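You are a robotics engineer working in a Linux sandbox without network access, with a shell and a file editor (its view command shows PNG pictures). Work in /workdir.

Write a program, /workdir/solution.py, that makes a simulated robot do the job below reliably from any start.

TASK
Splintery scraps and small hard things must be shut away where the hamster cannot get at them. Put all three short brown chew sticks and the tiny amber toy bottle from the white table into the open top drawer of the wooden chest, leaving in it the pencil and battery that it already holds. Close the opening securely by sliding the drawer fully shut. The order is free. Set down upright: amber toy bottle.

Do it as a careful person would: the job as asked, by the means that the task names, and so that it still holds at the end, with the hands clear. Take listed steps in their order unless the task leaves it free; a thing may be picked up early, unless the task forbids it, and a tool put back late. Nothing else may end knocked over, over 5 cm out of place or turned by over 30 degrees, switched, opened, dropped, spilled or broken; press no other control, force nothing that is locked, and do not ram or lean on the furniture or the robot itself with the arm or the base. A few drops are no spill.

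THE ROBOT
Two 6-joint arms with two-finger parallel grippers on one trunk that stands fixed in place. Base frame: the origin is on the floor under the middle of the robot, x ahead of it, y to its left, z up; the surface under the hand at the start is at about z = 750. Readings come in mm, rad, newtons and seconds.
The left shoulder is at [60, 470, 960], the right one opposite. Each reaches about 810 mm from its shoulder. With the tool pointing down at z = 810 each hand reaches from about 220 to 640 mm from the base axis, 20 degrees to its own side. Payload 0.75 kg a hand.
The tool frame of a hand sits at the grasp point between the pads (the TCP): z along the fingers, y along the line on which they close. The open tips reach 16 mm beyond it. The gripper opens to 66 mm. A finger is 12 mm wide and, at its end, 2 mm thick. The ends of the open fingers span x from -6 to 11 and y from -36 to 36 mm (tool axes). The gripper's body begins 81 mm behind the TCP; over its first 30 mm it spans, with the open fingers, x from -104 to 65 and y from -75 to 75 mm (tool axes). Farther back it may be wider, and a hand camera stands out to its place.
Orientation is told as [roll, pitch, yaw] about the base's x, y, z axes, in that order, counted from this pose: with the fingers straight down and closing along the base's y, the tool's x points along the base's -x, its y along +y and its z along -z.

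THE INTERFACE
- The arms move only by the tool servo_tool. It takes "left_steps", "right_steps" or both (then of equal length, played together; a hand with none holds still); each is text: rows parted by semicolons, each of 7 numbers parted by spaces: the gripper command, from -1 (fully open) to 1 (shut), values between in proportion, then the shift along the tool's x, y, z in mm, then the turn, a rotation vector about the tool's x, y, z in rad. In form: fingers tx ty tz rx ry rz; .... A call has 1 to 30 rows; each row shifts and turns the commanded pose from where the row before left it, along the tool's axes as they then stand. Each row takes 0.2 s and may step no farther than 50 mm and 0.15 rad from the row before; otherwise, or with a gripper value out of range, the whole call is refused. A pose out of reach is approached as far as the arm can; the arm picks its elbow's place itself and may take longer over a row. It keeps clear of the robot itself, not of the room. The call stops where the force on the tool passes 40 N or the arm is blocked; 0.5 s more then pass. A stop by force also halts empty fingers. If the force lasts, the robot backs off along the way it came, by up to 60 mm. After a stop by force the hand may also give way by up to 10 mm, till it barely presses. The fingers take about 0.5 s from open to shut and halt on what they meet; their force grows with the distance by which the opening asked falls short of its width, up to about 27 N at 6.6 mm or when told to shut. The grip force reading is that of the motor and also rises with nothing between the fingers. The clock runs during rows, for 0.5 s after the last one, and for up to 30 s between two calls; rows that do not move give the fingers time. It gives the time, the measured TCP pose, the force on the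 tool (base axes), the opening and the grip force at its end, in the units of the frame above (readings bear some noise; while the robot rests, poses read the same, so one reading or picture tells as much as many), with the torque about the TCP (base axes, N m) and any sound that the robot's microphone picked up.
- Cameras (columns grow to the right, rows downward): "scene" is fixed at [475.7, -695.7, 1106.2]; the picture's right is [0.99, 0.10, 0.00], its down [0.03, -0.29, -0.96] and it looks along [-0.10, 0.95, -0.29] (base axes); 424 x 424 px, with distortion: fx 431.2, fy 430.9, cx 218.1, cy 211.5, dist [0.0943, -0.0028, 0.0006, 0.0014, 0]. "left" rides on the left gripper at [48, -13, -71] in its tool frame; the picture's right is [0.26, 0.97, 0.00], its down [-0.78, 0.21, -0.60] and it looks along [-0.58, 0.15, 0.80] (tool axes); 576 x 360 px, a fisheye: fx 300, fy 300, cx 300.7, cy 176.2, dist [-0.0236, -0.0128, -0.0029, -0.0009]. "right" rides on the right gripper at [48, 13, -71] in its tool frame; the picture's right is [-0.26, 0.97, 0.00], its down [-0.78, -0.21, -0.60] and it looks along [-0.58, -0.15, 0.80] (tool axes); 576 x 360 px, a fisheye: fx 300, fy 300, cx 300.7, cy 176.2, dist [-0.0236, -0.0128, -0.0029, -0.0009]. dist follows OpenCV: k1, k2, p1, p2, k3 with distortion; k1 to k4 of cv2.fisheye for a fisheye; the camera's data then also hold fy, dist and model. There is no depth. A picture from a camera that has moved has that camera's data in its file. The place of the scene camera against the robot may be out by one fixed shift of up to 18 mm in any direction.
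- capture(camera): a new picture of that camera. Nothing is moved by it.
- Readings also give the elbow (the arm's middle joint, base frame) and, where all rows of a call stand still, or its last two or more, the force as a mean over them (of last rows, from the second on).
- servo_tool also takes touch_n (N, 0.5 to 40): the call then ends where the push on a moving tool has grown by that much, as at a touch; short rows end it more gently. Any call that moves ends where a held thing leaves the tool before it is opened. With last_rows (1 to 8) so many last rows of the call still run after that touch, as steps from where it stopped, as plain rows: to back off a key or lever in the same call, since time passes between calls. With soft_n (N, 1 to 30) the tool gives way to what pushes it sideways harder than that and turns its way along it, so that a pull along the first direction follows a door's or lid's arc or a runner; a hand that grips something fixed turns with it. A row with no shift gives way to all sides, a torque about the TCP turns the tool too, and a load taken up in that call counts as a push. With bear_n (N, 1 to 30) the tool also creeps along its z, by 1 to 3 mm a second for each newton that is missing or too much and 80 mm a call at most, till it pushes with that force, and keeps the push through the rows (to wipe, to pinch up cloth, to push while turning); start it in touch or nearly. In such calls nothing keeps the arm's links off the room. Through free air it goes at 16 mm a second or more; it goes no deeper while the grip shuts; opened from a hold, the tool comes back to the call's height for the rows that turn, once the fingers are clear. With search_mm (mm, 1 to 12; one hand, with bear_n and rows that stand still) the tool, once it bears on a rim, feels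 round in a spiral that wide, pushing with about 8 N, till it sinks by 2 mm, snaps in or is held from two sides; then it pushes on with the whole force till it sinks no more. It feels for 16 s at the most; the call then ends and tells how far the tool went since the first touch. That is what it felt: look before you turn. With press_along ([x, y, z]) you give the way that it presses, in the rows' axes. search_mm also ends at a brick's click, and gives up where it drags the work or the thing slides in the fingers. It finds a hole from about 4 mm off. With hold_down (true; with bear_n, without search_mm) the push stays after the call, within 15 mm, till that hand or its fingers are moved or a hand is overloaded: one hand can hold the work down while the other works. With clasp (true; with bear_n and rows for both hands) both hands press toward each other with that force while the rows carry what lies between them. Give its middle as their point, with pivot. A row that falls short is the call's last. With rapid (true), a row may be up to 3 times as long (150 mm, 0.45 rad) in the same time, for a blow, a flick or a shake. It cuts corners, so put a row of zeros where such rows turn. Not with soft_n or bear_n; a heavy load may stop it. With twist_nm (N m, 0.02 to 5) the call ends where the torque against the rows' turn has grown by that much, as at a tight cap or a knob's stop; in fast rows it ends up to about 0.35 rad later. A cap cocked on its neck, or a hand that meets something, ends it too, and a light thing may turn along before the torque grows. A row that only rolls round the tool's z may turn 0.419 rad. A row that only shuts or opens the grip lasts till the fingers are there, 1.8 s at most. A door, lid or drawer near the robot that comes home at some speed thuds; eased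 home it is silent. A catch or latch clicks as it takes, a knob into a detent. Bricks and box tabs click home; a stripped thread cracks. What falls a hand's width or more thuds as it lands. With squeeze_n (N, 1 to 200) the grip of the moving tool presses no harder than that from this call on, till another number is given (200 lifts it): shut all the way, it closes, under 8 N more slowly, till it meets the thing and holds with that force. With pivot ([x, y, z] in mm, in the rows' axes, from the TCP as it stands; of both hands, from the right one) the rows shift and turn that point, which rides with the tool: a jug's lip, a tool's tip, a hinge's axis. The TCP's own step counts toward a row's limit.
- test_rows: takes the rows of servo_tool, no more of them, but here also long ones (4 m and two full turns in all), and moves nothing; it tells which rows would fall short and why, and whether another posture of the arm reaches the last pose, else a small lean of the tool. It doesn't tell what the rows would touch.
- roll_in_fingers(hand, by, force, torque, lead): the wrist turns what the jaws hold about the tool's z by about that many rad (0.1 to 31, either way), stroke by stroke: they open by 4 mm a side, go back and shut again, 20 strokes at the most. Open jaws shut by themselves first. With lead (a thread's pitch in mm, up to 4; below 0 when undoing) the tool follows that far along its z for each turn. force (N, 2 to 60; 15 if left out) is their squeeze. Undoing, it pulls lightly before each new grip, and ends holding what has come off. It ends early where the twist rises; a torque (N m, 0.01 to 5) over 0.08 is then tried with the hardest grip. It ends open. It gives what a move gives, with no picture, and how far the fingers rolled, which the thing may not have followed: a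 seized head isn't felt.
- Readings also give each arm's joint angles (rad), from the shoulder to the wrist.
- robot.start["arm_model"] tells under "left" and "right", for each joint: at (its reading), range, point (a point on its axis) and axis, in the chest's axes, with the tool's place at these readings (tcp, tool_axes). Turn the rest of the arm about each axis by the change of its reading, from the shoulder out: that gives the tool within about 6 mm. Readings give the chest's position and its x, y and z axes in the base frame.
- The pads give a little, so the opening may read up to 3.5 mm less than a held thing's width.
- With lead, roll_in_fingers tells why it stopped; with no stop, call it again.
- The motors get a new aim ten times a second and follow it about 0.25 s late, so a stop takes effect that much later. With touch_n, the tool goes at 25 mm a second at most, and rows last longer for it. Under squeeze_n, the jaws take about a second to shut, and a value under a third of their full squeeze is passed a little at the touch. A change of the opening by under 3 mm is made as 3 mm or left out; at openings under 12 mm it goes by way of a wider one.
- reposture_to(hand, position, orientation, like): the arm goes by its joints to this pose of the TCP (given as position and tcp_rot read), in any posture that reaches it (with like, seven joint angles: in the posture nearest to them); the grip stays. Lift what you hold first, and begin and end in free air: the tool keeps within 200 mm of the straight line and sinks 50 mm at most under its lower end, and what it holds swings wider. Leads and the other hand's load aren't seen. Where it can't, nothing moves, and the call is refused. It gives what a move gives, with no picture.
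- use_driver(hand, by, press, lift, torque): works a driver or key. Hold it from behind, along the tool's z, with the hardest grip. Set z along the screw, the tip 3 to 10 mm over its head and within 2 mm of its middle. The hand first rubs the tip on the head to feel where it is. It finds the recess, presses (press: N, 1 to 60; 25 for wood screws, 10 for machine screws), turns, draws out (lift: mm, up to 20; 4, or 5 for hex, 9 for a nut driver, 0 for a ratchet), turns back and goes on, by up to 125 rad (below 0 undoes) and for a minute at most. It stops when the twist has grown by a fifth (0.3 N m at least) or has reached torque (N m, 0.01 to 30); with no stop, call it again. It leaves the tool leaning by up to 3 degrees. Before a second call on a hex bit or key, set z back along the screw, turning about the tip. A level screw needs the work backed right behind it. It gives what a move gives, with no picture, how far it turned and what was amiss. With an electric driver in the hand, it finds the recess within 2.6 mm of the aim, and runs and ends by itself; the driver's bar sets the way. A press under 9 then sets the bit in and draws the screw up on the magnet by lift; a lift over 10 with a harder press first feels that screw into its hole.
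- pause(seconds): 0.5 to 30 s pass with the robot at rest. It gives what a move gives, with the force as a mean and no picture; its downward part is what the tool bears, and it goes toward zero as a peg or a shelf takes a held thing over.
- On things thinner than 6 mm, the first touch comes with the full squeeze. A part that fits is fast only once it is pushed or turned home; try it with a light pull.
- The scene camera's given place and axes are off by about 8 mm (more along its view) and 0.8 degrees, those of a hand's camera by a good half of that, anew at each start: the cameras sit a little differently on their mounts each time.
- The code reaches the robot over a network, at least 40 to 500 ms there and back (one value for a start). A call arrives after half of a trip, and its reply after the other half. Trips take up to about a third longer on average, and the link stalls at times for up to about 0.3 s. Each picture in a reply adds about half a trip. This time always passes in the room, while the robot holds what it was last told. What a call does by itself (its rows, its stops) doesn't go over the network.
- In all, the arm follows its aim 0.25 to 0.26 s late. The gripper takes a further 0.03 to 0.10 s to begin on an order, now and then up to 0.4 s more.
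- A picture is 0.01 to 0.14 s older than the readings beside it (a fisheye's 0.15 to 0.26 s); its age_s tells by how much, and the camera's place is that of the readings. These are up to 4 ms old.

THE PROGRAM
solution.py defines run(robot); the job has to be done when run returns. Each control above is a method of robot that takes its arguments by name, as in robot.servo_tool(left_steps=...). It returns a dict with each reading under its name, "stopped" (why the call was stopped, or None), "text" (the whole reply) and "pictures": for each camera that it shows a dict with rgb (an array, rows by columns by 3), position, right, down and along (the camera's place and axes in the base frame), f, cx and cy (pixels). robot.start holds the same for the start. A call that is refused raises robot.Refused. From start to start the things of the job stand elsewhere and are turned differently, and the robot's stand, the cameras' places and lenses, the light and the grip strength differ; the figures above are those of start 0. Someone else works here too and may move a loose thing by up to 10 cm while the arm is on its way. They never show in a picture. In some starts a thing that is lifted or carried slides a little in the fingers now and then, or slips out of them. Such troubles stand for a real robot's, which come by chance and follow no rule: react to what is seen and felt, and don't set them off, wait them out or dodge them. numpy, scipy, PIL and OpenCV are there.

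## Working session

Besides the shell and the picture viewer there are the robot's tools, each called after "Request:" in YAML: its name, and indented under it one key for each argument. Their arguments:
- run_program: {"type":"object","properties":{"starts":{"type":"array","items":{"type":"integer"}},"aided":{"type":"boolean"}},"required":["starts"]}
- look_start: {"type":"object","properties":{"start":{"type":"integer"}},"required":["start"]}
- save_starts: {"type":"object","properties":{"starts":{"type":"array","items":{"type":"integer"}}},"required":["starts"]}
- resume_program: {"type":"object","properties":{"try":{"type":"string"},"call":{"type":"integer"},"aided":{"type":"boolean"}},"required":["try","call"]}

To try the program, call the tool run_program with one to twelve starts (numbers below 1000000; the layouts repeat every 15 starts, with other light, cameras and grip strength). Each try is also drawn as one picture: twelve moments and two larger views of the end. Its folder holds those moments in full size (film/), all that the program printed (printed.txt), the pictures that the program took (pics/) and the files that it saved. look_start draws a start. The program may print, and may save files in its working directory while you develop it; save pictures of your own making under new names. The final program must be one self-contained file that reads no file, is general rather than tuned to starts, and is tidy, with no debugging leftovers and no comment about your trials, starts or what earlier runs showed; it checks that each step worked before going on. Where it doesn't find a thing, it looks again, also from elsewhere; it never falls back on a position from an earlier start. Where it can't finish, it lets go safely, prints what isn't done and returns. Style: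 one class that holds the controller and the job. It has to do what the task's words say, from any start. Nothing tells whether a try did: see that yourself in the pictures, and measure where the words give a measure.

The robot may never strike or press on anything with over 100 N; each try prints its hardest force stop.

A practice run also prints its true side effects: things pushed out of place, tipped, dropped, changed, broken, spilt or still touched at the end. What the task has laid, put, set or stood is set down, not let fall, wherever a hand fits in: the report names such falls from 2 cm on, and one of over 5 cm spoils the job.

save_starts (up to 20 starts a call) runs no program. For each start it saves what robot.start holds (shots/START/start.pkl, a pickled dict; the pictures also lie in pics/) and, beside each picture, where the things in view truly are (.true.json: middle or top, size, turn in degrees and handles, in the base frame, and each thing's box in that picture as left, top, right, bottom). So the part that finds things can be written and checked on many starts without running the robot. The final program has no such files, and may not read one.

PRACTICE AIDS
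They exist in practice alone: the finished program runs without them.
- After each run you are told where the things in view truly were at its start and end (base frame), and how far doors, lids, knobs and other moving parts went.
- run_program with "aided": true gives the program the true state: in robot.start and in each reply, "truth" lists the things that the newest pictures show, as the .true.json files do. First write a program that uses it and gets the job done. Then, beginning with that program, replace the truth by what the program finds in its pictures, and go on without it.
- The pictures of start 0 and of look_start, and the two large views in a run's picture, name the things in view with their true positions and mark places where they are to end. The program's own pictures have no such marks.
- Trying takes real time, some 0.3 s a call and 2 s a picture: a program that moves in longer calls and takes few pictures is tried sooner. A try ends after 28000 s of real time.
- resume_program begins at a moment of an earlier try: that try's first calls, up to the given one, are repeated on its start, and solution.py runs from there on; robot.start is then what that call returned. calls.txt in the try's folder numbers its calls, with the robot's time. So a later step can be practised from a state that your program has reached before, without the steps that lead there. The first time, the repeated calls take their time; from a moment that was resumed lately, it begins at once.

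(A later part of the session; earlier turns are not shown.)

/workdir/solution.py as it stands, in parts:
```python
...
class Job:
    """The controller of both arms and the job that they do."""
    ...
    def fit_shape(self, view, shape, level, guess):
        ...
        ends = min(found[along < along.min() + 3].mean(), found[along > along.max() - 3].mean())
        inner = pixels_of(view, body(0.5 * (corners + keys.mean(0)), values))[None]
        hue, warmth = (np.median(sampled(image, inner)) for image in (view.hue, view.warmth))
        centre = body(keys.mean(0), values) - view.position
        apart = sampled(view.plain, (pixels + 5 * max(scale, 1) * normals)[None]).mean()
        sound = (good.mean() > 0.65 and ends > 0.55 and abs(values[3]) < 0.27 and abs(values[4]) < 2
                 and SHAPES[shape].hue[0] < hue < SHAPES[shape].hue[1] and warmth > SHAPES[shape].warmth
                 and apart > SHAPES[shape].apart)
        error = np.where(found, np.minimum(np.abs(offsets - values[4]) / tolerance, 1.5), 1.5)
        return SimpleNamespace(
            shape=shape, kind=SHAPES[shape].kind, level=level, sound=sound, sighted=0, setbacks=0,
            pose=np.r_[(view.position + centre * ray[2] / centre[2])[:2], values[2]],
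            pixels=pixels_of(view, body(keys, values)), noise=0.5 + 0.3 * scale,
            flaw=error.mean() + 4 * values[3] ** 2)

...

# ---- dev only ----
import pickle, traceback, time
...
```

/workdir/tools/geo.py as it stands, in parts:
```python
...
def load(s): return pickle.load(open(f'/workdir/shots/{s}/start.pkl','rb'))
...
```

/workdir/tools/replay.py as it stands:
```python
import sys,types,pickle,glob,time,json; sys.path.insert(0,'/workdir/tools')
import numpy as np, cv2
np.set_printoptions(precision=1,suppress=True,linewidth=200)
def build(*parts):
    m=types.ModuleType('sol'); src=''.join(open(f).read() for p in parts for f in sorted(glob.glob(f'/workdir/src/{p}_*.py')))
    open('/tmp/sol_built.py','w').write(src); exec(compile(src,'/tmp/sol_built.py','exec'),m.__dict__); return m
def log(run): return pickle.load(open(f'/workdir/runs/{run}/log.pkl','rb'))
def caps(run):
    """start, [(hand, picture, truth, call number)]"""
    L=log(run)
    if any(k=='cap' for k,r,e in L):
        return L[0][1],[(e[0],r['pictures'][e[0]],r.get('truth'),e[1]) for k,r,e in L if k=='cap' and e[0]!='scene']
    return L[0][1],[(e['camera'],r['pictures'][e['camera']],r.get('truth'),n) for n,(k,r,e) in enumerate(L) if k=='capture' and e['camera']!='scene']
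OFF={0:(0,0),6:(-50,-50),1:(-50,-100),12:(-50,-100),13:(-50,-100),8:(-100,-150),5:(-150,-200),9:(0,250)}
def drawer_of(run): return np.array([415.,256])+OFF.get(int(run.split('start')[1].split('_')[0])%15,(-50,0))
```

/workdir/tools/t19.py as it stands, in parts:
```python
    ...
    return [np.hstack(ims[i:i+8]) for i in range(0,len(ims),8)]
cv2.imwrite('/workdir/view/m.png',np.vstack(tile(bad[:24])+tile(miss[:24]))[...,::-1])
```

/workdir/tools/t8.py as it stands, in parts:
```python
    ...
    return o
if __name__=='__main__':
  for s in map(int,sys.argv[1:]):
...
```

```bash
cd /workdir; cat > tools/again.py <<'E'
# replays a run's own solution.py against its logged replies; again(run, n) returns (module, job) just before call n
from replay import *
import os
class Halt(BaseException): pass
def again(run, n, patch=None, hook=None):
    L=log(run); src=open(f'/workdir/runs/{run}/solution.py').read().split('# ---- dev only')[0]
    if patch: src=patch(src)
    S=types.ModuleType('sol'); S.FITS=[]; exec(compile(src,'sol','exec'),S.__dict__)
    class R:
        start=L[0][1]; k=0
        class Refused(Exception): pass
        def __getattr__(s,name):
            def call(**kw):
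                s.k+=1
                if s.k>=n: raise Halt
                assert L[s.k][0]==name,(s.k,name,L[s.k][0])
                r=dict(L[s.k][1]); r.setdefault('text',' '.join(r)); return r
            return call
    j=S.Job(R())
    if hook: hook(S,j)
    S.Job.let_go_=S.Job.let_go
    try: j.run()
    except Halt: pass
    return S,j
def spy(src): return src.replace('        error = np.where(found,','        FITS.append(dict(locals(), n=self.robot.k))\n        error = np.where(found,')
def fits(S,ns):
    for f in S.FITS:
        if f['n'] in ns: print(f['n'],f['shape'],f['level'],f['values'][:2],'sound' if f['sound'] else 'NO','good %.2f ends %.2f size %.2f edge %.2f hue %.2f warm %.2f apart %.2f'%(f['good'].mean(),f['ends'],f['values'][3],f['values'][4],f['hue'],f['warmth'],f['apart']))
def pics(run,ns,cols=2):
    L=log(run); ims=[list(L[n][1]['pictures'].values())[0]['rgb'] for n in ns]
    while len(ims)%cols: ims.append(0*ims[0])
    cv2.imwrite('/workdir/view/m.png',np.vstack([np.hstack(ims[i:i+cols]) for i in range(0,len(ims),cols)])[...,::-1])
if __name__=='__main__':
    run=sys.argv[1]; ns=list(map(int,sys.argv[2:])); S,j=again(run,max(ns)+1,spy); fits(S,ns); pics(run,ns)
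E
python3 tools/again.py 015_start19 106 109 112 121
```

```text
106 stick table [276.5 -66.3] NO good 0.09 ends 0.00 size 0.16 edge -0.91 hue 0.53 warm 0.34 apart 1.00
106 stick table [280.4 -39.3] NO good 0.20 ends 0.00 size 0.15 edge -0.64 hue 0.53 warm 0.36 apart 1.00
106 stick table [345.1 -30. ] sound good 1.00 ends 1.00 size -0.02 edge -0.62 hue 0.47 warm 0.37 apart 1.00
106 stick table [454.5 -98. ] sound good 1.00 ends 1.00 size -0.03 edge -0.65 hue 0.48 warm 0.41 apart 1.00
106 bottle table [278.7 -51.5] NO good 0.77 ends 1.00 size -0.05 edge -1.20 hue 0.46 warm 0.67 apart 1.00
106 fallen bottle table [278.1 -54.5] NO good 0.77 ends 1.00 size 0.39 edge 2.36 hue 0.46 warm 0.66 apart 1.00
106 fallen bottle table [277.7 -57.6] NO good 0.64 ends 1.00 size 0.31 edge 1.02 hue 0.46 warm 0.67 apart 1.00
109 stick table [212.6 -88.9] NO good 0.29 ends 0.00 size -0.01 edge 0.00 hue 0.55 warm 0.26 apart 0.45
109 stick table [343.7 -28.8] NO good 0.73 ends 0.50 size -0.02 edge -0.95 hue 0.46 warm 0.39 apart 0.77
109 stick table [ 360.9 -127.6] sound good 1.00 ends 1.00 size 0.00 edge -0.53 hue 0.48 warm 0.38 apart 1.00
109 stick table [407.2   9.1] NO good 0.41 ends 0.14 size -0.07 edge 0.02 hue 0.57 warm 0.28 apart 0.51
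109 bottle table [278.4 -50.4] NO good 0.89 ends 1.00 size 0.08 edge -0.47 hue 0.46 warm 0.61 apart 1.00
109 fallen bottle table [278.8 -49.3] NO good 0.41 ends 0.62 size 0.43 edge 0.88 hue 0.46 warm 0.61 apart 1.00
109 fallen bottle table [280.1 -55. ] NO good 0.59 ends 1.00 size 0.63 edge 0.91 hue 0.46 warm 0.63 apart 1.00
112 stick table [344.4 -28.7] sound good 1.00 ends 1.00 size -0.01 edge -0.76 hue 0.47 warm 0.34 apart 1.00
112 stick table [ 361.1 -127.4] sound good 0.86 ends 0.67 size -0.03 edge -0.93 hue 0.47 warm 0.38 apart 0.91
112 stick table [451.3 -95.5] sound good 1.00 ends 1.00 size -0.01 edge -0.69 hue 0.47 warm 0.38 apart 1.00
112 bottle table [278.7 -49.9] NO good 0.91 ends 1.00 size 0.01 edge -0.93 hue 0.46 warm 0.65 apart 1.00
112 fallen bottle table [276.3 -52.9] NO good 0.75 ends 1.00 size 0.55 edge 0.83 hue 0.45 warm 0.67 apart 1.00
112 fallen bottle table [278.5 -49.6] NO good 0.45 ends 0.75 size 0.45 edge 0.93 hue 0.47 warm 0.66 apart 1.00
121 stick table [276.9 -62.6] NO good 0.09 ends 0.00 size 0.14 edge -0.72 hue 0.51 warm 0.30 apart 1.00
121 stick table [281.1 -36.6] NO good 0.18 ends 0.00 size 0.15 edge -0.65 hue 0.57 warm 0.34 apart 1.00
121 stick table [344.3 -27.9] sound good 1.00 ends 1.00 size -0.00 edge -0.65 hue 0.47 warm 0.37 apart 1.00
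121 stick table [451.4 -94.4] sound good 1.00 ends 1.00 size -0.01 edge -0.81 hue 0.48 warm 0.41 apart 1.00
121 bottle table [279.1 -49. ] sound good 0.86 ends 1.00 size -0.04 edge -1.39 hue 0.46 warm 0.67 apart 1.00
121 fallen bottle table [278.4 -51.9] NO good 0.77 ends 1.00 size 0.43 edge 2.40 hue 0.46 warm 0.67 apart 1.00
121 fallen bottle table [278. -55.] NO good 0.66 ends 1.00 size 0.33 edge 0.84 hue 0.46 warm 0.67 apart 1.00
```

View /workdir/view/m.png

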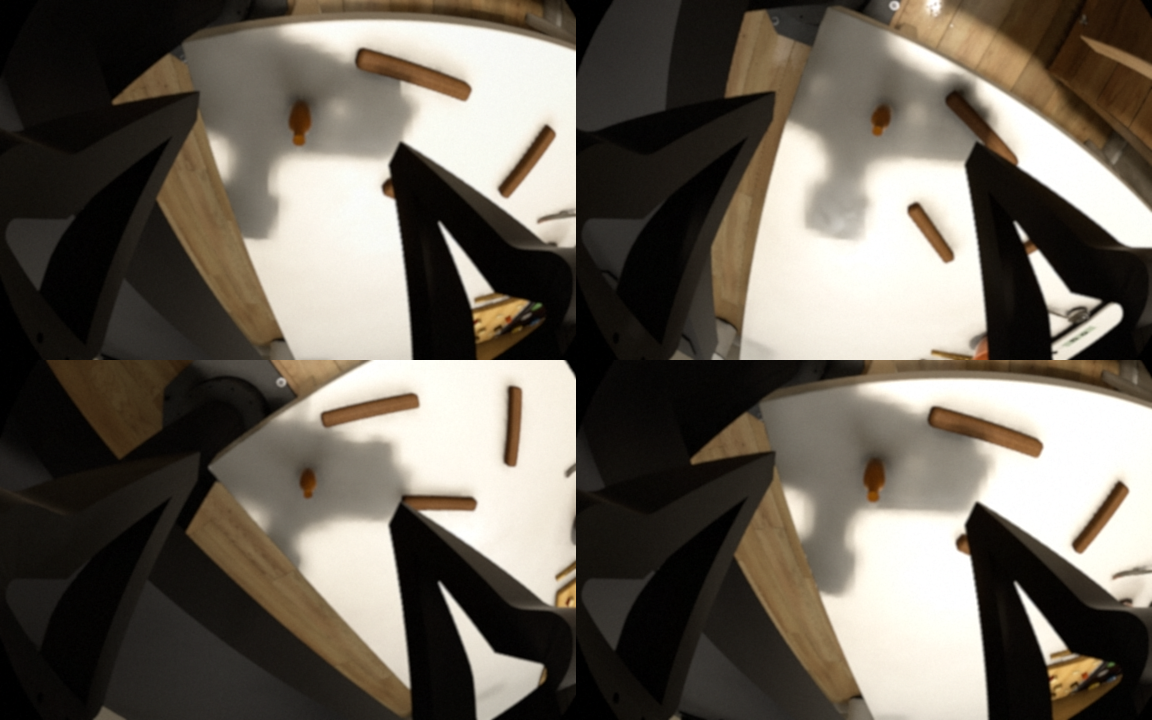

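```bash
cd /workdir; (python3 tools/t18.py /tmp/f3.pkl 015_start16 015_start19 015_start20 & python3 tools/t18.py /tmp/f4.pkl 015_start21 015_start22 015_start23; wait); python3 - <<'E'
import sys; sys.path.insert(0,'tools')
from replay import *
np.set_printoptions(precision=2)
F=[f for k in(1,2,3,4) for f in pickle.load(open(f'/tmp/f{k}.pkl','rb'))]
for sh in('stick','bottle'):
    A=np.array([[f['hue'],f['warmth'],f['hue']+f['warmth'],f['light']] for f in F if f['shape']==sh and f['lab']==sh and f['good'].mean()>.75 and f['ends']>.6 and abs(f['values'][3])<.2])
    print(sh,len(A)); print(np.percentile(A,[0,1,5,50,95,99,100],axis=0).T)
for f in F:
    if f['shape']!='stick' and f['lab'] in('-','stick') and f['good'].mean()>.65 and f['ends']>.55 and abs(f['values'][3])<.27 and f['plain']>.45 and f['hue']+f['warmth']>.9 and f['plain']>.6:
        print(f['run'],f['n'],f['shape'],f['lab'],'%.2f %.2f plain %.2f good %.2f'%(f['hue'],f['warmth'],f['plain'],f['good'].mean()))
E
```

```text
stick 564
[[0.4  0.42 0.44 0.47 0.49 0.5  0.51]
 [0.21 0.27 0.3  0.38 0.44 0.47 0.52]
 [0.67 0.73 0.78 0.85 0.91 0.92 0.97]
 [0.13 0.16 0.21 0.44 0.58 0.63 0.68]]
bottle 189
[[0.45 0.46 0.5  0.55 0.58 0.59 0.6 ]
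 [0.44 0.48 0.53 0.66 0.72 0.77 0.77]
 [0.94 1.   1.07 1.2  1.29 1.33 1.36]
 [0.25 0.27 0.35 0.65 0.77 0.81 0.83]]
013_start2 32 fallen bottle - 0.62 0.39 plain 0.93 good 0.84
013_start3 13 fallen bottle stick 0.50 0.40 plain 0.92 good 0.75
013_start3 19 fallen bottle stick 0.48 0.45 plain 0.89 good 0.75
013_start3 19 fallen bottle stick 0.48 0.46 plain 0.92 good 0.79
013_start3 175 fallen bottle stick 0.49 0.43 plain 0.91 good 0.71
012_start0 7 bottle - 0.53 0.54 plain 1.00 good 0.98
012_start0 7 fallen bottle - 0.54 0.55 plain 1.00 good 0.93
012_start0 7 fallen bottle - 0.53 0.50 plain 1.00 good 1.00
012_start0 26 fallen bottle - 0.61 0.33 plain 0.88 good 0.73
012_start0 29 fallen bottle - 0.64 0.35 plain 0.92 good 0.68
012_start0 29 fallen bottle - 0.64 0.33 plain 0.93 good 0.75
013_start7 23 fallen bottle - 0.62 0.42 plain 0.86 good 0.71
013_start7 32 fallen bottle - 0.62 0.39 plain 0.93 good 0.79
013_start8 36 fallen bottle - 0.60 0.39 plain 0.93 good 0.88
012_start2 20 fallen bottle - 0.63 0.34 plain 0.96 good 0.66
012_start2 193 fallen bottle - 0.63 0.33 plain 0.93 good 0.77
012_start2 193 fallen bottle - 0.62 0.29 plain 0.95 good 0.75
012_start2 228 fallen bottle - 0.61 0.39 plain 0.93 good 0.89
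012_start2 241 fallen bottle - 0.61 0.34 plain 0.89 good 0.71
015_start16 4 fallen bottle - 0.61 0.32 plain 0.68 good 0.91
015_start16 4 fallen bottle - 0.61 0.31 plain 0.65 good 0.82
015_start16 52 fallen bottle stick 0.48 0.42 plain 0.91 good 0.73
015_start19 7 bottle - 0.52 0.43 plain 1.00 good 1.00
015_start19 7 fallen bottle - 0.54 0.48 plain 1.00 good 0.93
015_start19 7 fallen bottle - 0.52 0.39 plain 1.00 good 0.98
015_start19 13 bottle - 0.54 0.43 plain 1.00 good 1.00
015_start19 13 fallen bottle - 0.56 0.48 plain 1.00 good 0.93
015_start19 13 fallen bottle - 0.54 0.42 plain 1.00 good 1.00
015_start19 32 fallen bottle - 0.56 0.64 plain 1.00 good 0.96
015_start19 35 fallen bottle - 0.64 0.39 plain 0.90 good 0.77
015_start19 42 fallen bottle - 0.55 0.58 plain 1.00 good 1.00
015_start19 116 fallen bottle - 0.64 0.32 plain 0.93 good 0.70
015_start20 4 fallen bottle - 0.58 0.54 plain 0.94 good 1.00
015_start21 7 fallen bottle - 0.55 0.57 plain 1.00 good 0.96
015_start21 7 fallen bottle - 0.54 0.48 plain 1.00 good 1.00
015_start21 51 fallen bottle - 0.61 0.40 plain 0.93 good 0.71
015_start21 245 fallen bottle - 0.62 0.39 plain 0.93 good 0.84
015_start22 35 fallen bottle - 0.63 0.33 plain 0.96 good 0.73
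015_start23 4 fallen bottle - 0.63 0.27 plain 0.62 good 0.86
015_start23 32 fallen bottle - 0.61 0.40 plain 0.93 good 0.82
```

```bash
cd /workdir; ls; wc -l src/*; cat src/a_head.py src/b_arm.py
```

```text
exp.py
pics
runs
shots
solution.py
src
start0
tools
view
  220 src/a_head.py
   70 src/b_arm.py
  312 src/c_see.py
  111 src/d_move.py
  140 src/e_plan.py
  196 src/f_job.py
   88 src/g_shut.py
   21 src/y_run.py
   50 src/z_dev.py
 1208 total
"""Puts the chew sticks and the toy bottle into the open drawer and slides it shut.

Lengths are in mm and angles in rad, in the base frame unless told otherwise.
A frame is a pair (position, axes); the axes are the columns of a matrix.
"""
import itertools
from contextlib import suppress
from types import SimpleNamespace

import cv2
import numpy as np
from scipy.linalg import block_diag
from scipy.spatial.transform import Rotation

HANDS = ("left", "right")
WANTED = {"bottle": 1, "stick": 3}

# The room. The drawer's own frame lies at the middle of its front face, x pointing inward.
LEVELS = {"table": 750.0, "drawer": 790.0}
PANEL_TOP, RIM_TOP, KNOB_TOP, CHEST_TOP, STAND_TOP = 874.0, 848.0, 832.0, 898.0, 895.0
STAND_FRONT = 168.0
PANEL_THICKNESS, PANEL_HALF_WIDTH, KNOB = 18.0, 192.0, 30.0
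INSIDE_FRONT, INSIDE_HALF_WIDTH, WALL = 31.0, 150.0, 12.0
CHEST_OVERHANG, CHEST_HALF_WIDTH = 13.0, 206.0
TABLE_FRONT, TABLE_SIDE = -145.0, -256.0
# Where to look for things, in the drawer's frame.
SEARCH = {"table": [(60, -390), (-60, -350), (200, -380), (40, -520), (-80, -500), (200, -560)],
          "drawer": [(125, 55), (125, -55), (220, 0)]}

# The map on which pictures are laid out.
CELL = 2.0
GRID = np.stack(np.meshgrid(np.arange(60, 900, CELL), np.arange(-700, 760, CELL), indexing="ij"), -1)

# The arms.
UP = np.array([0.0, 0, 1])
DOWN = np.diag([-1.0, 1.0, -1.0])
FLANGE = np.array([[0.0, 0, 1], [0, 1, 0], [-1, 0, 0]])
TIP = 16.0
WIDE = 66.0
TIP_CORNERS = np.array([[8.7, -33.2, TIP], [8.7, 33.2, TIP]])
GRASP_POINT = np.array([4.0, 0, TIP - 7])
HAND_BLOCKS = [((-30, -76, -111), (30, 76, -81)), ((38, -25, -90), (66, 25, -62)),
               ((-105, -26, -140), (-40, 26, -85)), ((-38, -38, -240), (38, 38, -130))]
JOINT_LIMITS = np.array([[-2.6, 0.185, 0.4, -1.3, 0.25, -2.6], [2.6, 2.0, 2.45, 1.3, 2.05, 2.6]])
FRICTION_LAG = np.array([2.5, 14, 7, 3, 6, 6]) / 1000
SQUEEZE = 16.0
FEELING_STEP = 2.5
# What is unknown of an arm: its six joint offsets, its camera's shift and its camera's turn.
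ARM_SPREAD = np.r_[np.radians([1.5, 1, 1, 3, 2, 1.5]), [4] * 3, np.radians([0.6] * 3)]
ARM_DRIFT = np.r_[[0.001] * 6, [0] * 6]

# The hand's attitudes that a plan chooses from; the pitches are in degrees.
PITCHES = np.arange(-40, 46, 5)
YAWS = np.radians(np.arange(0, 360, 15))
# A fallen bottle is stood up by pitching the hand, one way or the other as its neck points ahead or back.
RAISING_PITCHES = [(-35, 45), (45, -40)]
# Gaps round the hand (sideways, below) and what it costs a plan to have something within each.
GAPS, GAP_COSTS = [(3, 3), (10, 8), (20, 14)], np.array([40.0, 3, 1])
RELAY_COST = 3.0


class Setback(Exception):
    """A step did not go as it should."""


def among(thing, things):
    return any(other is thing for other in things)


def rotation(vector):
    vector = np.asarray(vector, float)
    return Rotation.from_rotvec(vector.reshape(-1, 3)).as_matrix().reshape(vector.shape + (3,))


def about(axis, angle):
    return rotation(np.multiply.outer(angle, np.eye(3)[axis]))


def transposed(axes):
    return np.swapaxes(axes, -1, -2)


def placed(points, pose, height=0.0):
    """Points of a body that stands at pose (x, y, yaw) on the given height."""
    return np.asarray(points) @ about(2, pose[2]).T + [pose[0], pose[1], height]


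def relative(points, pose):
    """Points on the map, told in the frame of a pose (x, y, yaw)."""
    return (np.asarray(points)[..., :2] - pose[:2]) @ about(2, pose[2])[:2, :2]


def prism(rings, sides):
    """Corners of a body of revolution about z, from pairs of radius and height."""
    turn = (np.arange(sides) + 0.5) * 2 * np.pi / sides
    return np.vstack([np.c_[r * np.cos(turn), r * np.sin(turn), np.full(sides, z)] for r, z in rings])


def laid(points, radius):
    """An upright body laid along x, resting on its side."""
    return (points - [0, 0, np.ptp(points[:, 2]) / 2]) @ about(1, np.pi / 2).T + [0, 0, radius]


def rounded_box(half, radius):
    """Corners of a box with rounded edges that rests on z = 0."""
    ways = np.array(list(itertools.product((0, 1), repeat=3))[1:])
    corner = np.subtract(half, radius) + radius * ways / np.linalg.norm(ways, axis=1, keepdims=True)
    return np.vstack([corner * signs for signs in itertools.product((-1, 1), repeat=3)]) + [0, 0, half[2]]


# A shape has corners, key points by which it is followed, limits for its hue and warmth,
# and the least share of its outline that has plain ground next to it.
BOTTLE = prism([(5.2, 0), (5.8, 2), (5.8, 17), (2.7, 33)], 16)
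SHAPES = {
    "stick": SimpleNamespace(kind="stick", corners=rounded_box([35, 5.5, 5.5], 3.2), hue=(0.39, 0.545), warmth=0.23,
                             keys=np.array([[-35, 0, 5.5], [35, 0, 5.5]]), apart=0.55),
    "bottle": SimpleNamespace(kind="bottle", corners=BOTTLE, hue=(0.46, 0.68), warmth=0.45,
                              keys=np.array([[0, 0, 12.0]]), apart=0.45),
    "fallen bottle": SimpleNamespace(kind="bottle", corners=laid(BOTTLE, 5.8), hue=(0.46, 0.68), warmth=0.5,
                                     keys=np.array([[-16.5, 0, 5.8], [16.5, 0, 5.8]]), apart=0.68),
}


def block(low, high):
    """Points all over the surface of a box."""
    ticks = [np.linspace(a, b, int((b - a) / 32) + 2) for a, b in zip(low, high)]
    points = np.array(list(itertools.product(*ticks)))
    return points[((points == low) | (points == high)).any(1)]


FINGER = np.array([[x, y, TIP - s] for s in (0, 10, 22, 38, 58, 75)
                   for x in (max(1 - 0.45 * s, -30), 9 + 0.25 * s) for y in (0, min(2 + 0.55 * s, 33))])
HAND = np.vstack([FINGER, FINGER * [1, -1, 1]] + [block(*corners) for corners in HAND_BLOCKS])
HAND_SPREAD = np.outer(np.repeat([0.5, -0.5, 0], [len(FINGER), len(FINGER), len(HAND) - 2 * len(FINGER)]), [0, 1, 0])


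def hand_points(position, axes, opening):
    return position[..., None, :] + (HAND + np.multiply.outer(opening, HAND_SPREAD)) @ transposed(axes)


def attitude(yaw, pitch, roll=0.0):
    """Tool axes whose fingers close across the yaw's direction and are pitched toward it."""
    return about(2, yaw) @ about(0, roll) @ about(1, -pitch) @ DOWN


def resting(spot, level, axes, opening):
    """Where the TCP is when the fingertips rest on a level with the grasp point over a spot."""
    rise = axes[..., 2, :]
    lowest = np.minimum(rise[..., 0], 9 * rise[..., 0]) - np.abs(rise[..., 1]) * (opening / 2 + 1) + rise[..., 2] * TIP
    position = spot @ np.eye(2, 3) - axes @ GRASP_POINT
    position[..., 2] = LEVELS[level] - lowest
    return position


def disc(radius):
    return cv2.getStructuringElement(cv2.MORPH_ELLIPSE, (2 * round(radius / CELL) + 1,) * 2)


def project(lens, points):
    """Pixels of points that are given in a fisheye camera's frame."""
    radius = np.hypot(points[..., 0], points[..., 1]) + 1e-9
    angle = np.minimum(np.arctan2(radius, points[..., 2]), 1.4)
    scale = angle * np.polyval(np.r_[lens["dist"][::-1], 1], angle ** 2) / radius
    return points[..., :2] * scale[..., None] * [lens["f"], lens["fy"]] + [lens["cx"], lens["cy"]]


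def pixels_of(view, points):
    return project(view.lens, (points - view.position) @ view.axes)


def sampled(image, pixels):
    """The image's values at a table of pixels; zero outside it."""
    return cv2.remap(np.asarray(image, np.float32), pixels.astype(np.float32), None, cv2.INTER_LINEAR)


def cell_of(point):
    index = np.rint((np.asarray(point)[..., :2] - GRID[0, 0]) / CELL).astype(int)
    return tuple(np.moveaxis(np.clip(index, 0, np.subtract(GRID.shape[:2], 1)), -1, 0))


def mean_along(layer, lines, yaw):
    """For each cell, the layer's mean along lines (x0, y0, x1, y1) that are turned by yaw about it."""
    ends = np.reshape(lines, (-1, 2)) @ about(2, yaw)[:2, :2].T / CELL
    half = int(np.abs(ends).max()) + 2
    kernel = np.zeros((2 * half + 1,) * 2, np.float32)
    for start, end in ends.reshape(-1, 2, 2):
        index = np.rint(np.linspace(start, end, int(2 * np.linalg.norm(end - start)) + 1)).astype(int) + half
        np.add.at(kernel, tuple(index.T), 1)
    return cv2.filter2D(layer, -1, kernel / kernel.sum(), borderType=cv2.BORDER_CONSTANT)


def outline_of(corners):
    return [np.r_[a, b] for a, b in zip(corners, np.roll(corners, 1, axis=0))]


def slopes(function, values, free):
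    """A function's value and its derivatives by the free ones of its arguments."""
    value = function(values)
    jacobian = np.zeros((len(value), len(values)))
    for index in free:
        nudged = values.copy()
        nudged[index] += 1e-4
        jacobian[:, index] = (function(nudged) - value) / 1e-4
    return value, jacobian


def updated(estimate, misfit, free, noise):
    """One iterated Kalman update of (values, covariance), and how surprising the measurement was."""
    prior, covariance = estimate
    values = prior
    for _ in range(3):
        error, jacobian = slopes(misfit, values, free)
        innovation = jacobian @ (values - prior) - error
        weight = np.linalg.inv(jacobian @ covariance @ jacobian.T + noise ** 2 * np.eye(len(error)))
        gain = covariance @ jacobian.T @ weight
        values = prior + gain @ innovation
    covariance = covariance - gain @ jacobian @ covariance
    return (values, (covariance + covariance.T) / 2), innovation @ weight @ innovation


class Job:
    """The controller of both arms and the job that they do."""

    def __init__(self, robot):
        self.robot = robot
        self.readings = robot.start
        self.arms = {hand: self.describe_arm(hand) for hand in HANDS}
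        self.estimate = (np.zeros(24), np.diag(np.tile(ARM_SPREAD, 2) ** 2))
        for hand in HANDS:
            self.view_of(hand, robot.start["pictures"][hand])
        self.things = []
        self.drawer = None
        self.aim, self.bad_aims = None, []
        self.clear = {level: np.zeros(GRID.shape[:2], bool) for level in LEVELS}

    # Kinematics. Joints: heading, rise, elbow bend, forearm roll, wrist pitch, tool roll.

    def describe_arm(self, hand):
        start = self.robot.start
        model = start["arm_model"][hand]
        points = np.array([model["point"][1], model["point"][3], model["point"][5], model["tcp"]])
        position, axes = self.read_frame(hand)
        picture = start["pictures"][hand]
        return SimpleNamespace(
            shoulder=points[0] + start["chest position"],
            links=np.linalg.norm(np.diff(points, axis=0), axis=1),
            mount=((picture["position"] - position) @ axes, axes.T @ self.picture_axes(picture)),
            errors=np.arange(12) + 12 * HANDS.index(hand),
            command=(position, axes), ways=np.zeros(6), opening=WIDE, blacks=[], tips_seen=False)

    @staticmethod
    def picture_axes(picture):
        return np.array([picture["right"], picture["down"], picture["along"]]).T

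    def read_frame(self, hand):
        turn = Rotation.from_euler("xyz", self.readings[hand + "_tcp_rot"]).as_matrix()
        return np.array(self.readings[hand + "_position"]), turn @ DOWN

    def joints_for(self, hand, position, axes):
        """The joint angles for a pose; one that is out of reach is drawn in toward the shoulder."""
        arm = self.arms[hand]
        upper, fore, tool = arm.links
        x, y, z = np.moveaxis(position - tool * axes[..., 2] - arm.shoulder, -1, 0)
        bend = np.arccos(np.clip((x * x + y * y + z * z - upper ** 2 - fore ** 2) / (2 * upper * fore), -1, 0.96))
        heading = np.arctan2(y, x)
        rise = np.arctan2(z, np.hypot(x, y)) + np.arctan2(fore * np.sin(bend), upper + fore * np.cos(bend))
        wrist = transposed(about(2, heading) @ about(1, bend - rise)) @ axes @ FLANGE.T
        return np.stack([heading, rise, bend, np.arctan2(wrist[..., 1, 0], -wrist[..., 2, 0]),
                         np.arccos(np.clip(wrist[..., 0, 0], -1, 1)),
                         np.arctan2(wrist[..., 0, 1], wrist[..., 0, 2])], -1)

    def frame_at(self, hand, joints):
        arm = self.arms[hand]
        upper = about(2, joints[..., 0]) @ about(1, -joints[..., 1])
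        fore = upper @ about(1, joints[..., 2])
        axes = fore @ about(0, joints[..., 3]) @ about(1, joints[..., 4]) @ about(0, joints[..., 5]) @ FLANGE
        return arm.shoulder + np.stack([upper[..., 0], fore[..., 0], axes[..., 2]], -1) @ arm.links, axes

    def mount(self, hand, values):
        """The camera's frame in the tool frame."""
        arm = self.arms[hand]
        errors = values[arm.errors]
        return arm.mount[0] + errors[6:9], rotation(errors[9:]) @ arm.mount[1]

    def camera(self, view, values):
        """Where the camera of a view truly was, if the arms' errors are these values."""
        position, axes = self.frame_at(view.hand, view.joints + values[self.arms[view.hand].errors[:6]])
        shift, turn = self.mount(view.hand, values)
        return position + axes @ shift, axes @ turn
```

```bash
cd /workdir; cat src/c_see.py
```

```text
    # Seeing.

    def view_of(self, hand, picture):
        """A hand camera's picture, white-balanced and sorted into what each pixel shows."""
        arm = self.arms[hand]
        axes = self.picture_axes(picture) @ np.linalg.inv(arm.mount[1])
        view = SimpleNamespace(hand=hand, lens=picture,
                               joints=self.joints_for(hand, picture["position"] - axes @ arm.mount[0], axes))
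        image = cv2.GaussianBlur(picture["rgb"].astype(np.float32), (0, 0), 0.7)
        low, high = image.min(2), image.max(2)
        bright = np.percentile(low, 95)
        white = (low > 0.55 * bright) & (high < 250) & (low > 0.6 * high)
        if white.sum() > 500:
            cast = np.median(image[white], axis=0)
            image *= cast.mean() / cast
        red, green, view.blue = image.transpose(2, 0, 1)
        low, high = image.min(2), image.max(2)
        hue = (green - view.blue) / np.maximum(red - view.blue, 1)
        view.warmth = (red - view.blue) / (red + view.blue + 20)
        view.brown = (view.warmth > 0.2) & (hue > 0.3) & (hue < 0.72)
        view.plain = (high - low < 0.13 * (high + low + 20)) & (low > 0.17 * bright)
        view.hue, view.light = hue, high / bright
        # The fingers are what is black in picture after picture.
        arm.blacks = arm.blacks[-7:] + [(view.light < 0.4) & (view.warmth < 0.24)]
        view.fingers = cv2.morphologyEx((np.mean(arm.blacks, 0) > 0.7).astype(np.uint8), cv2.MORPH_OPEN, np.ones((3, 3)))
        view.open = cv2.dilate(view.fingers, np.ones((5, 5))) == 0
        return view

    def see_fingertips(self, view):
        """Finds how the camera sits on the hand from the corners of the open fingertips, once."""
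        arm = self.arms[view.hand]

        def expected(values):
            shift, turn = self.mount(view.hand, values)
            return project(view.lens, (TIP_CORNERS - shift) @ turn)

        count, parts, stats, _ = cv2.connectedComponentsWithStats(view.fingers)
        pixels = np.argwhere((parts > 0) & (stats[:, cv2.CC_STAT_AREA] > 5000)[parts])[:, ::-1]
        corners = []
        for inward, guess in zip((0.6, -0.6), expected(self.estimate[0])):
            near = pixels[np.linalg.norm(pixels - guess, axis=1) < 70]
            if not len(near):
                return
            u, v = near[np.argmax(near @ [inward, -1])]
            if np.linalg.norm([u, v] - guess) > 60 or (view.light[v - 10:v + 11, u - 10:u + 11] > 0.45).mean() < 0.6:
                return
            corners.append([u, v])
        estimate, surprise = updated(self.estimate, lambda values: (expected(values) - corners).ravel(), arm.errors, 1.5)
        if surprise < 30:
            self.estimate, arm.tips_seen = estimate, True

    def laid_out(self, view, height, *images, slant=1.6):
        """Images as they lie on the map at a height; the first result tells where the view reaches."""
        points = np.dstack([GRID, np.full(GRID.shape[:2], height)])
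        pixels = pixels_of(view, points)
        seen = sampled(view.open, pixels) > 0.99
        seen &= np.linalg.norm(GRID - view.position[:2], axis=2) < slant * (view.position[2] - height)
        return [seen] + [sampled(image, pixels) for image in images]

    def outline(self, view, corners):
        """Weights that mix a convex body's corners into points along its outline, and the outward normals."""
        pixels = pixels_of(view, corners)
        rays = corners - view.position
        flat = rays / (rays @ rays.mean(0))[:, None] @ np.linalg.svd(rays.mean(0)[None])[2][1:].T
        ring = cv2.convexHull((1e5 * flat).astype(np.float32), returnPoints=False)[:, 0]
        ring = np.r_[ring, ring[0]]
        way = np.r_[0, np.cumsum(np.linalg.norm(np.diff(pixels[ring], axis=0), axis=1))]
        step, part = np.divmod(np.interp((np.arange(56) + 0.5) / 56 * way[-1], way, np.arange(len(ring))), 1)
        first, second = (np.eye(len(corners))[ring[step.astype(int) + k]] for k in (0, 1))
        mix = first + part[:, None] * (second - first)
        on_edge = pixels_of(view, mix @ corners)
        normals = (pixels_of(view, (mix + 0.01 * (second - first)) @ corners) - on_edge) @ [[0, 1], [-1, 0]]
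        normals *= np.sign(np.sum(normals * (on_edge - on_edge.mean(0)), axis=1))[:, None]
        return mix, normals / (np.linalg.norm(normals, axis=1, keepdims=True) + 1e-12)

    def edges(self, view, pixels, normals, reach):
        """How far along the normals the picture turns from brown to plain, and where it does so at all."""
        steps = np.arange(-np.ceil(reach) - 3, np.ceil(reach) + 3.1, 0.5)
        line = pixels[:, None] + steps[:, None] * normals[:, None]
        blue, warmth, light, free = (sampled(image, line) for image in (view.blue, view.warmth, view.light, view.open))
        rise = (blue[:, 8:-4] - blue[:, 4:-8]) / (blue[:, 8:-4] + blue[:, 4:-8] + 120)
        inside = np.maximum(warmth, 0.5 - 1.5 * light)
        score = rise * np.clip((inside[:, 2:-10] - warmth[:, 12:] - 0.05) / 0.15, 0, 1) * (free[:, 12:] > 0.99)
        best = score.argmax(1)
        near = score ** 2 * (np.abs(np.arange(score.shape[1]) - best[:, None]) <= 2) + 1e-12
        return near @ steps[6:-6] / near.sum(1), score.max(1) > 0.04

    def fit_shape(self, view, shape, level, guess):
        """Fits a shape's outline to the picture, beginning at guess (x, y, yaw)."""
        corners, keys = SHAPES[shape].corners, SHAPES[shape].keys
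        ray = placed(keys.mean(0), guess, LEVELS[level]) - view.position
        scale = view.lens["f"] / np.linalg.norm(ray)

        def body(points, values):
            return placed(points, values, LEVELS[level]) + values[3] * ray

        values = np.r_[guess, 0, 0]
        spread = np.diag([20, 20, 0.5, 0.12, 0.7]) ** 2
        for reach in (7, 5, 3, 2, 2):
            mix, normals = self.outline(view, body(corners, values))
            pixels = pixels_of(view, body(mix @ corners, values))
            offsets, found = self.edges(view, pixels, normals, max(reach * scale, 2.5))
            tolerance = max(1.0, 0.8 * scale)
            trust = found / np.hypot(1, (offsets - values[4]) / (tolerance * max(reach - 1, 1)))

            def misfit(trial):
                moved = pixels_of(view, body(mix @ corners, trial)) - pixels
                return trust * (np.sum(moved * normals, axis=1) + trial[4] - offsets)

            good = found & (np.abs(offsets - values[4]) < tolerance)
            values = updated((np.r_[values[:3], 0, 0], spread), misfit, range(5), 0.8)[0][0]
        along = (mix @ corners)[:, 0]
        ends = min(found[along < along.min() + 3].mean(), found[along > along.max() - 3].mean())
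        inner = pixels_of(view, body(0.5 * (corners + keys.mean(0)), values))[None]
        hue, warmth = (np.median(sampled(image, inner)) for image in (view.hue, view.warmth))
        centre = body(keys.mean(0), values) - view.position
        apart = sampled(view.plain, (pixels + 5 * max(scale, 1) * normals)[None]).mean()
        sound = (good.mean() > 0.65 and ends > 0.55 and abs(values[3]) < 0.27 and abs(values[4]) < 2
                 and SHAPES[shape].hue[0] < hue < SHAPES[shape].hue[1] and warmth > SHAPES[shape].warmth
                 and apart > SHAPES[shape].apart)
        error = np.where(found, np.minimum(np.abs(offsets - values[4]) / tolerance, 1.5), 1.5)
        return SimpleNamespace(
            shape=shape, kind=SHAPES[shape].kind, level=level, sound=sound, sighted=0, setbacks=0,
            pose=np.r_[(view.position + centre * ray[2] / centre[2])[:2], values[2]],
            pixels=pixels_of(view, body(keys, values)), noise=0.5 + 0.3 * scale,
            flaw=error.mean() + 4 * values[3] ** 2)

    def level_maps(self, view, level):
        """Which cells of a level a view shows, which of them brown and which plain."""
        height = LEVELS[level] + 6
        seen, brown, plain = self.laid_out(view, height, view.brown, view.plain)
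        if self.drawer is None:
            seen &= level == "table"
        else:
            # A line of sight has to go in through the drawer's opening, or to pass the drawer by.
            for passing in (height, PANEL_TOP):
                part = (view.position[2] - passing) / (view.position[2] - height)
                x, y = np.moveaxis(relative(view.position[:2] + part * (GRID - view.position[:2]), self.drawer.pose), -1, 0)
                if level == "drawer":
                    seen &= (x > INSIDE_FRONT) & (x < self.drawer.travel - CHEST_OVERHANG) & (abs(y) < INSIDE_HALF_WIDTH)
                else:
                    seen &= (x < -10) | (abs(y) > PANEL_HALF_WIDTH)
        return seen, brown * seen, plain * seen

    def sightings(self, view, level):
        """The sticks and bottles that a view shows on a level."""
        seen, brown, plain = self.level_maps(view, level)
        if seen.sum() < 500:
            return []

        def peaks(core, surround, yaws, least):
            scores = np.array([mean_along(brown, core, yaw) + mean_along(plain, surround, yaw) - 1 for yaw in yaws])
            best = cv2.GaussianBlur(scores.max(0), (0, 0), 1)
            cells = np.argwhere((best > least) & (best == cv2.dilate(best, np.ones((15, 15)))))
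            return [np.r_[GRID[i, j], yaws[scores[:, i, j].argmax()]] for i, j in cells]

        found = []

        def taken(pose):
            return any(abs(relative(pose, other.pose)[1]) < 9
                       and abs(relative(pose, other.pose)[0]) < SHAPES[other.shape].corners[:, 0].max() + 4
                       for other in found)

        def keep_best(trials):
            fits = [fit for fit in (self.fit_shape(view, shape, level, pose) for shape, pose in trials) if fit.sound]
            if fits:
                best = min(fits, key=lambda fit: fit.flaw + 0.12 * (fit.shape == "fallen bottle"))
                if not taken(best.pose):
                    found.append(best)

        for pose in peaks([[-28, -2, 28, -2], [-28, 2, 28, 2]], outline_of([[-47, -15], [47, -15], [47, 15], [-47, 15]]),
                          np.arange(18) * np.pi / 18, 0.45):
            keep_best([("stick", pose)])
        amber = self.laid_out(view, LEVELS[level] + 6, (view.warmth > 0.33) & (view.hue > 0.46))[1] * brown
        for pose in peaks(outline_of(prism([(3, 0)], 6)[:, :2]), outline_of(prism([(22, 0)], 12)[:, :2]), [0.0], 0.5):
            i, j = cell_of(pose)
            blob = np.argwhere(amber[max(i - 11, 0):i + 12, max(j - 11, 0):j + 12] > 0.5) * CELL
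            if len(blob) < 12 or taken(pose):
                continue
            way = np.linalg.eigh(np.cov(blob.T))[1][:, 1]
            middle = GRID[max(i - 11, 0), max(j - 11, 0)] + blob.mean(0)
            keep_best([("bottle", pose)] + [("fallen bottle", np.r_[middle, np.arctan2(way[1], way[0]) + turn])
                                            for turn in (0, np.pi)])
        return found

    # Keeping track. The estimate holds both arms' errors, then x, y and yaw of each thing.

    def keep_things(self, keep):
        slots = np.r_[np.arange(24), [24 + 3 * k + i for k, kept in enumerate(keep) if kept for i in range(3)]].astype(int)
        self.estimate = (self.estimate[0][slots], self.estimate[1][np.ix_(slots, slots)])
        self.things = list(itertools.compress(self.things, keep))
        for thing, pose in zip(self.things, self.estimate[0][24:].reshape(-1, 3)):
            thing.pose = pose

    def forget(self, thing):
        self.keep_things([other is not thing for other in self.things])

    def recognise(self, view, found):
        """Takes each sighting as a known thing, a new one or a mistake, whichever fits best with the others."""
        errors, known = self.arms[view.hand].errors, len(self.things)
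        values = np.concatenate([self.estimate[0]] + [sighting.pose for sighting in found])
        spread = np.r_[np.zeros(24), np.tile([0.3, 0.3, 0.005], known), np.tile([60, 60, 0.5], len(found))]
        spread[errors] = ARM_DRIFT
        covariance = np.pad(self.estimate[1], (0, 3 * len(found))) + np.diag(spread ** 2)
        self.things += found

        def matched(estimate, sighting, k):
            slots = np.arange(3) + 24 + 3 * k
            keys = SHAPES[sighting.shape].keys
            if sighting.shape == "stick" and np.cos(estimate[0][slots[2]] - sighting.pose[2]) < 0:
                keys = keys[::-1]

            def misfit(trial):
                position, axes = self.camera(view, trial)
                points = placed(keys, trial[slots], LEVELS[sighting.level])
                return (project(view.lens, (points - position) @ axes) - sighting.pixels).ravel()

            return updated(estimate, misfit, np.r_[errors, slots], sighting.noise)

        stories = [(0.0, (values, covariance), [])]
        for new, sighting in enumerate(found, known):
            alike = [k for k, thing in enumerate(self.things[:known])
                     if (thing.shape, thing.level) == (sighting.shape, sighting.level)
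                     and np.linalg.norm((thing.pose - sighting.pose)[:2]) < 110]
            longer = []
            for cost, estimate, used in stories:
                longer.append((cost + 45, estimate, used))
                for k in set(alike + [new]) - set(used):
                    better, surprise = matched(estimate, sighting, k)
                    longer.append((cost + surprise + 22 * (k == new), better, used + [k]))
            stories = sorted(longer, key=lambda story: story[0])[:3]
        _, self.estimate, used = stories[0]
        view.things = [self.things[k] for k in used]
        for thing in view.things:
            thing.sighted += 1
        self.keep_things([k < known or k in used for k in range(len(self.things))])

    def map_view(self, view):
        """Enters where a view shows nothing but known things, and tells which are no longer where they were."""
        view.position, view.axes = self.camera(view, self.estimate[0])
        known = np.zeros(view.open.shape, np.uint8)
        for thing in view.things:
            corners = SHAPES[thing.shape].corners
            corners = placed(corners + 5 * np.sign(corners - corners.mean(0)), thing.pose, LEVELS[thing.level])
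            cv2.fillConvexPoly(known, cv2.convexHull(pixels_of(view, corners).astype(np.int32)), 1)
        gone = []
        for level, clear in self.clear.items():
            seen, _, plain = self.level_maps(view, level)
            clear[seen] = (plain + self.laid_out(view, LEVELS[level] + 6, known)[1])[seen] > 0.5
            if level == "table" and self.drawer:
                x, y = np.moveaxis(relative(GRID, self.drawer.pose), -1, 0)
                clear &= (x > TABLE_FRONT) & (y < TABLE_SIDE)
            for thing in self.things:
                if thing.level == level and not among(thing, view.things):
                    body = cell_of(placed(0.7 * SHAPES[thing.shape].corners, thing.pose))
                    empty = seen[cell_of(thing.pose)] and plain[body].mean() > 0.45
                    if empty or any(other.kind == thing.kind and np.linalg.norm((other.pose - thing.pose)[:2]) < 25
                                    and other.level == level for other in view.things):
                        gone.append(thing)
        return gone

    def look(self, hand):
        """Takes a picture from where the hand is and brings what is known up to date."""
        view = self.view_of(hand, self.robot.capture(camera=hand)["pictures"][hand])
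        if not self.arms[hand].tips_seen:
            self.see_fingertips(view)
        view.position, view.axes = self.camera(view, self.estimate[0])
        self.recognise(view, [sighting for level in LEVELS for sighting in self.sightings(view, level)])
        for thing in self.map_view(view):
            self.forget(thing)
        return view

    def locate_drawer(self, views):
        """Finds the drawer by the top edges of its front panel and side walls, and how far in the chest begins."""
        slope, tints = [], []
        for view in views:
            view.position, view.axes = self.camera(view, self.estimate[0])
            seen, plain = self.laid_out(view, PANEL_TOP, view.plain, slant=2.0)
            tints.append(seen * (1 - 2 * plain))
            layers = {}
            for height, brightness in ((RIM_TOP, 1), (PANEL_TOP, 1), (CHEST_TOP - 18, -1)):
                white = brightness * np.log(view.blue + 25) - 3 * view.warmth
                seen, layer = self.laid_out(view, height, white, slant=2.0)
                rise = np.dstack(np.gradient(cv2.GaussianBlur(layer, (0, 0), 0.8)))
                rise /= np.linalg.norm(rise, axis=2, keepdims=True) + 0.06
                layers[height] = rise * cv2.erode(seen.astype(np.uint8), np.ones((5, 5)))[..., None]
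            slope.append(layers)
        wood = np.mean(tints, 0)

        def edge(height, yaw, inward, lines, blur):
            way = (about(2, yaw)[:2, :2] @ inward).astype(np.float32)
            layer = np.mean([layers[height] @ way for layers in slope], 0)
            layer = cv2.GaussianBlur(cv2.dilate(layer, np.ones((blur, blur))), (0, 0), 0.8)
            return mean_along(layer, lines, yaw)

        def fit(yaw, blur):
            side = INSIDE_HALF_WIDTH + WALL
            signs = [(mean_along(wood, [9, -side, 9, side], yaw) - mean_along(wood, [32, -140, 32, 140], yaw)) / 2,
                     edge(PANEL_TOP, yaw, [1, 0], [[x, -side, x, side] for x in (0, PANEL_THICKNESS)], blur),
                     edge(RIM_TOP, yaw, [0, -1], [INSIDE_FRONT, side, 220, side], blur),
                     edge(RIM_TOP, yaw, [0, 1], [INSIDE_FRONT, -side, 220, -side], blur)]
            score = np.prod([np.maximum(sign, 0) + 0.1 for sign in signs], 0) ** (1 / 4) - 0.1
            cell = np.unravel_index(score.argmax(), score.shape)
            return score[cell], np.r_[GRID[cell], yaw]

        score, pose = max((fit(yaw, 3) for yaw in np.radians(np.arange(-20, 21, 2))), key=lambda pair: pair[0])
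        pose = max((fit(pose[2] + turn, 1) for turn in np.radians(np.arange(-2, 2.1, 0.5))), key=lambda pair: pair[0])[1]
        depths = np.arange(200.0, 380.0)
        chest = edge(CHEST_TOP - 18, pose[2], [-1, 0], [0, -120, 0, 120], 1)
        chest = chest[cell_of(placed(np.outer(depths, [1, 0, 0]), pose))]
        return SimpleNamespace(pose=pose, travel=depths[chest.argmax()] + CHEST_OVERHANG, score=score, clicked=False)
```

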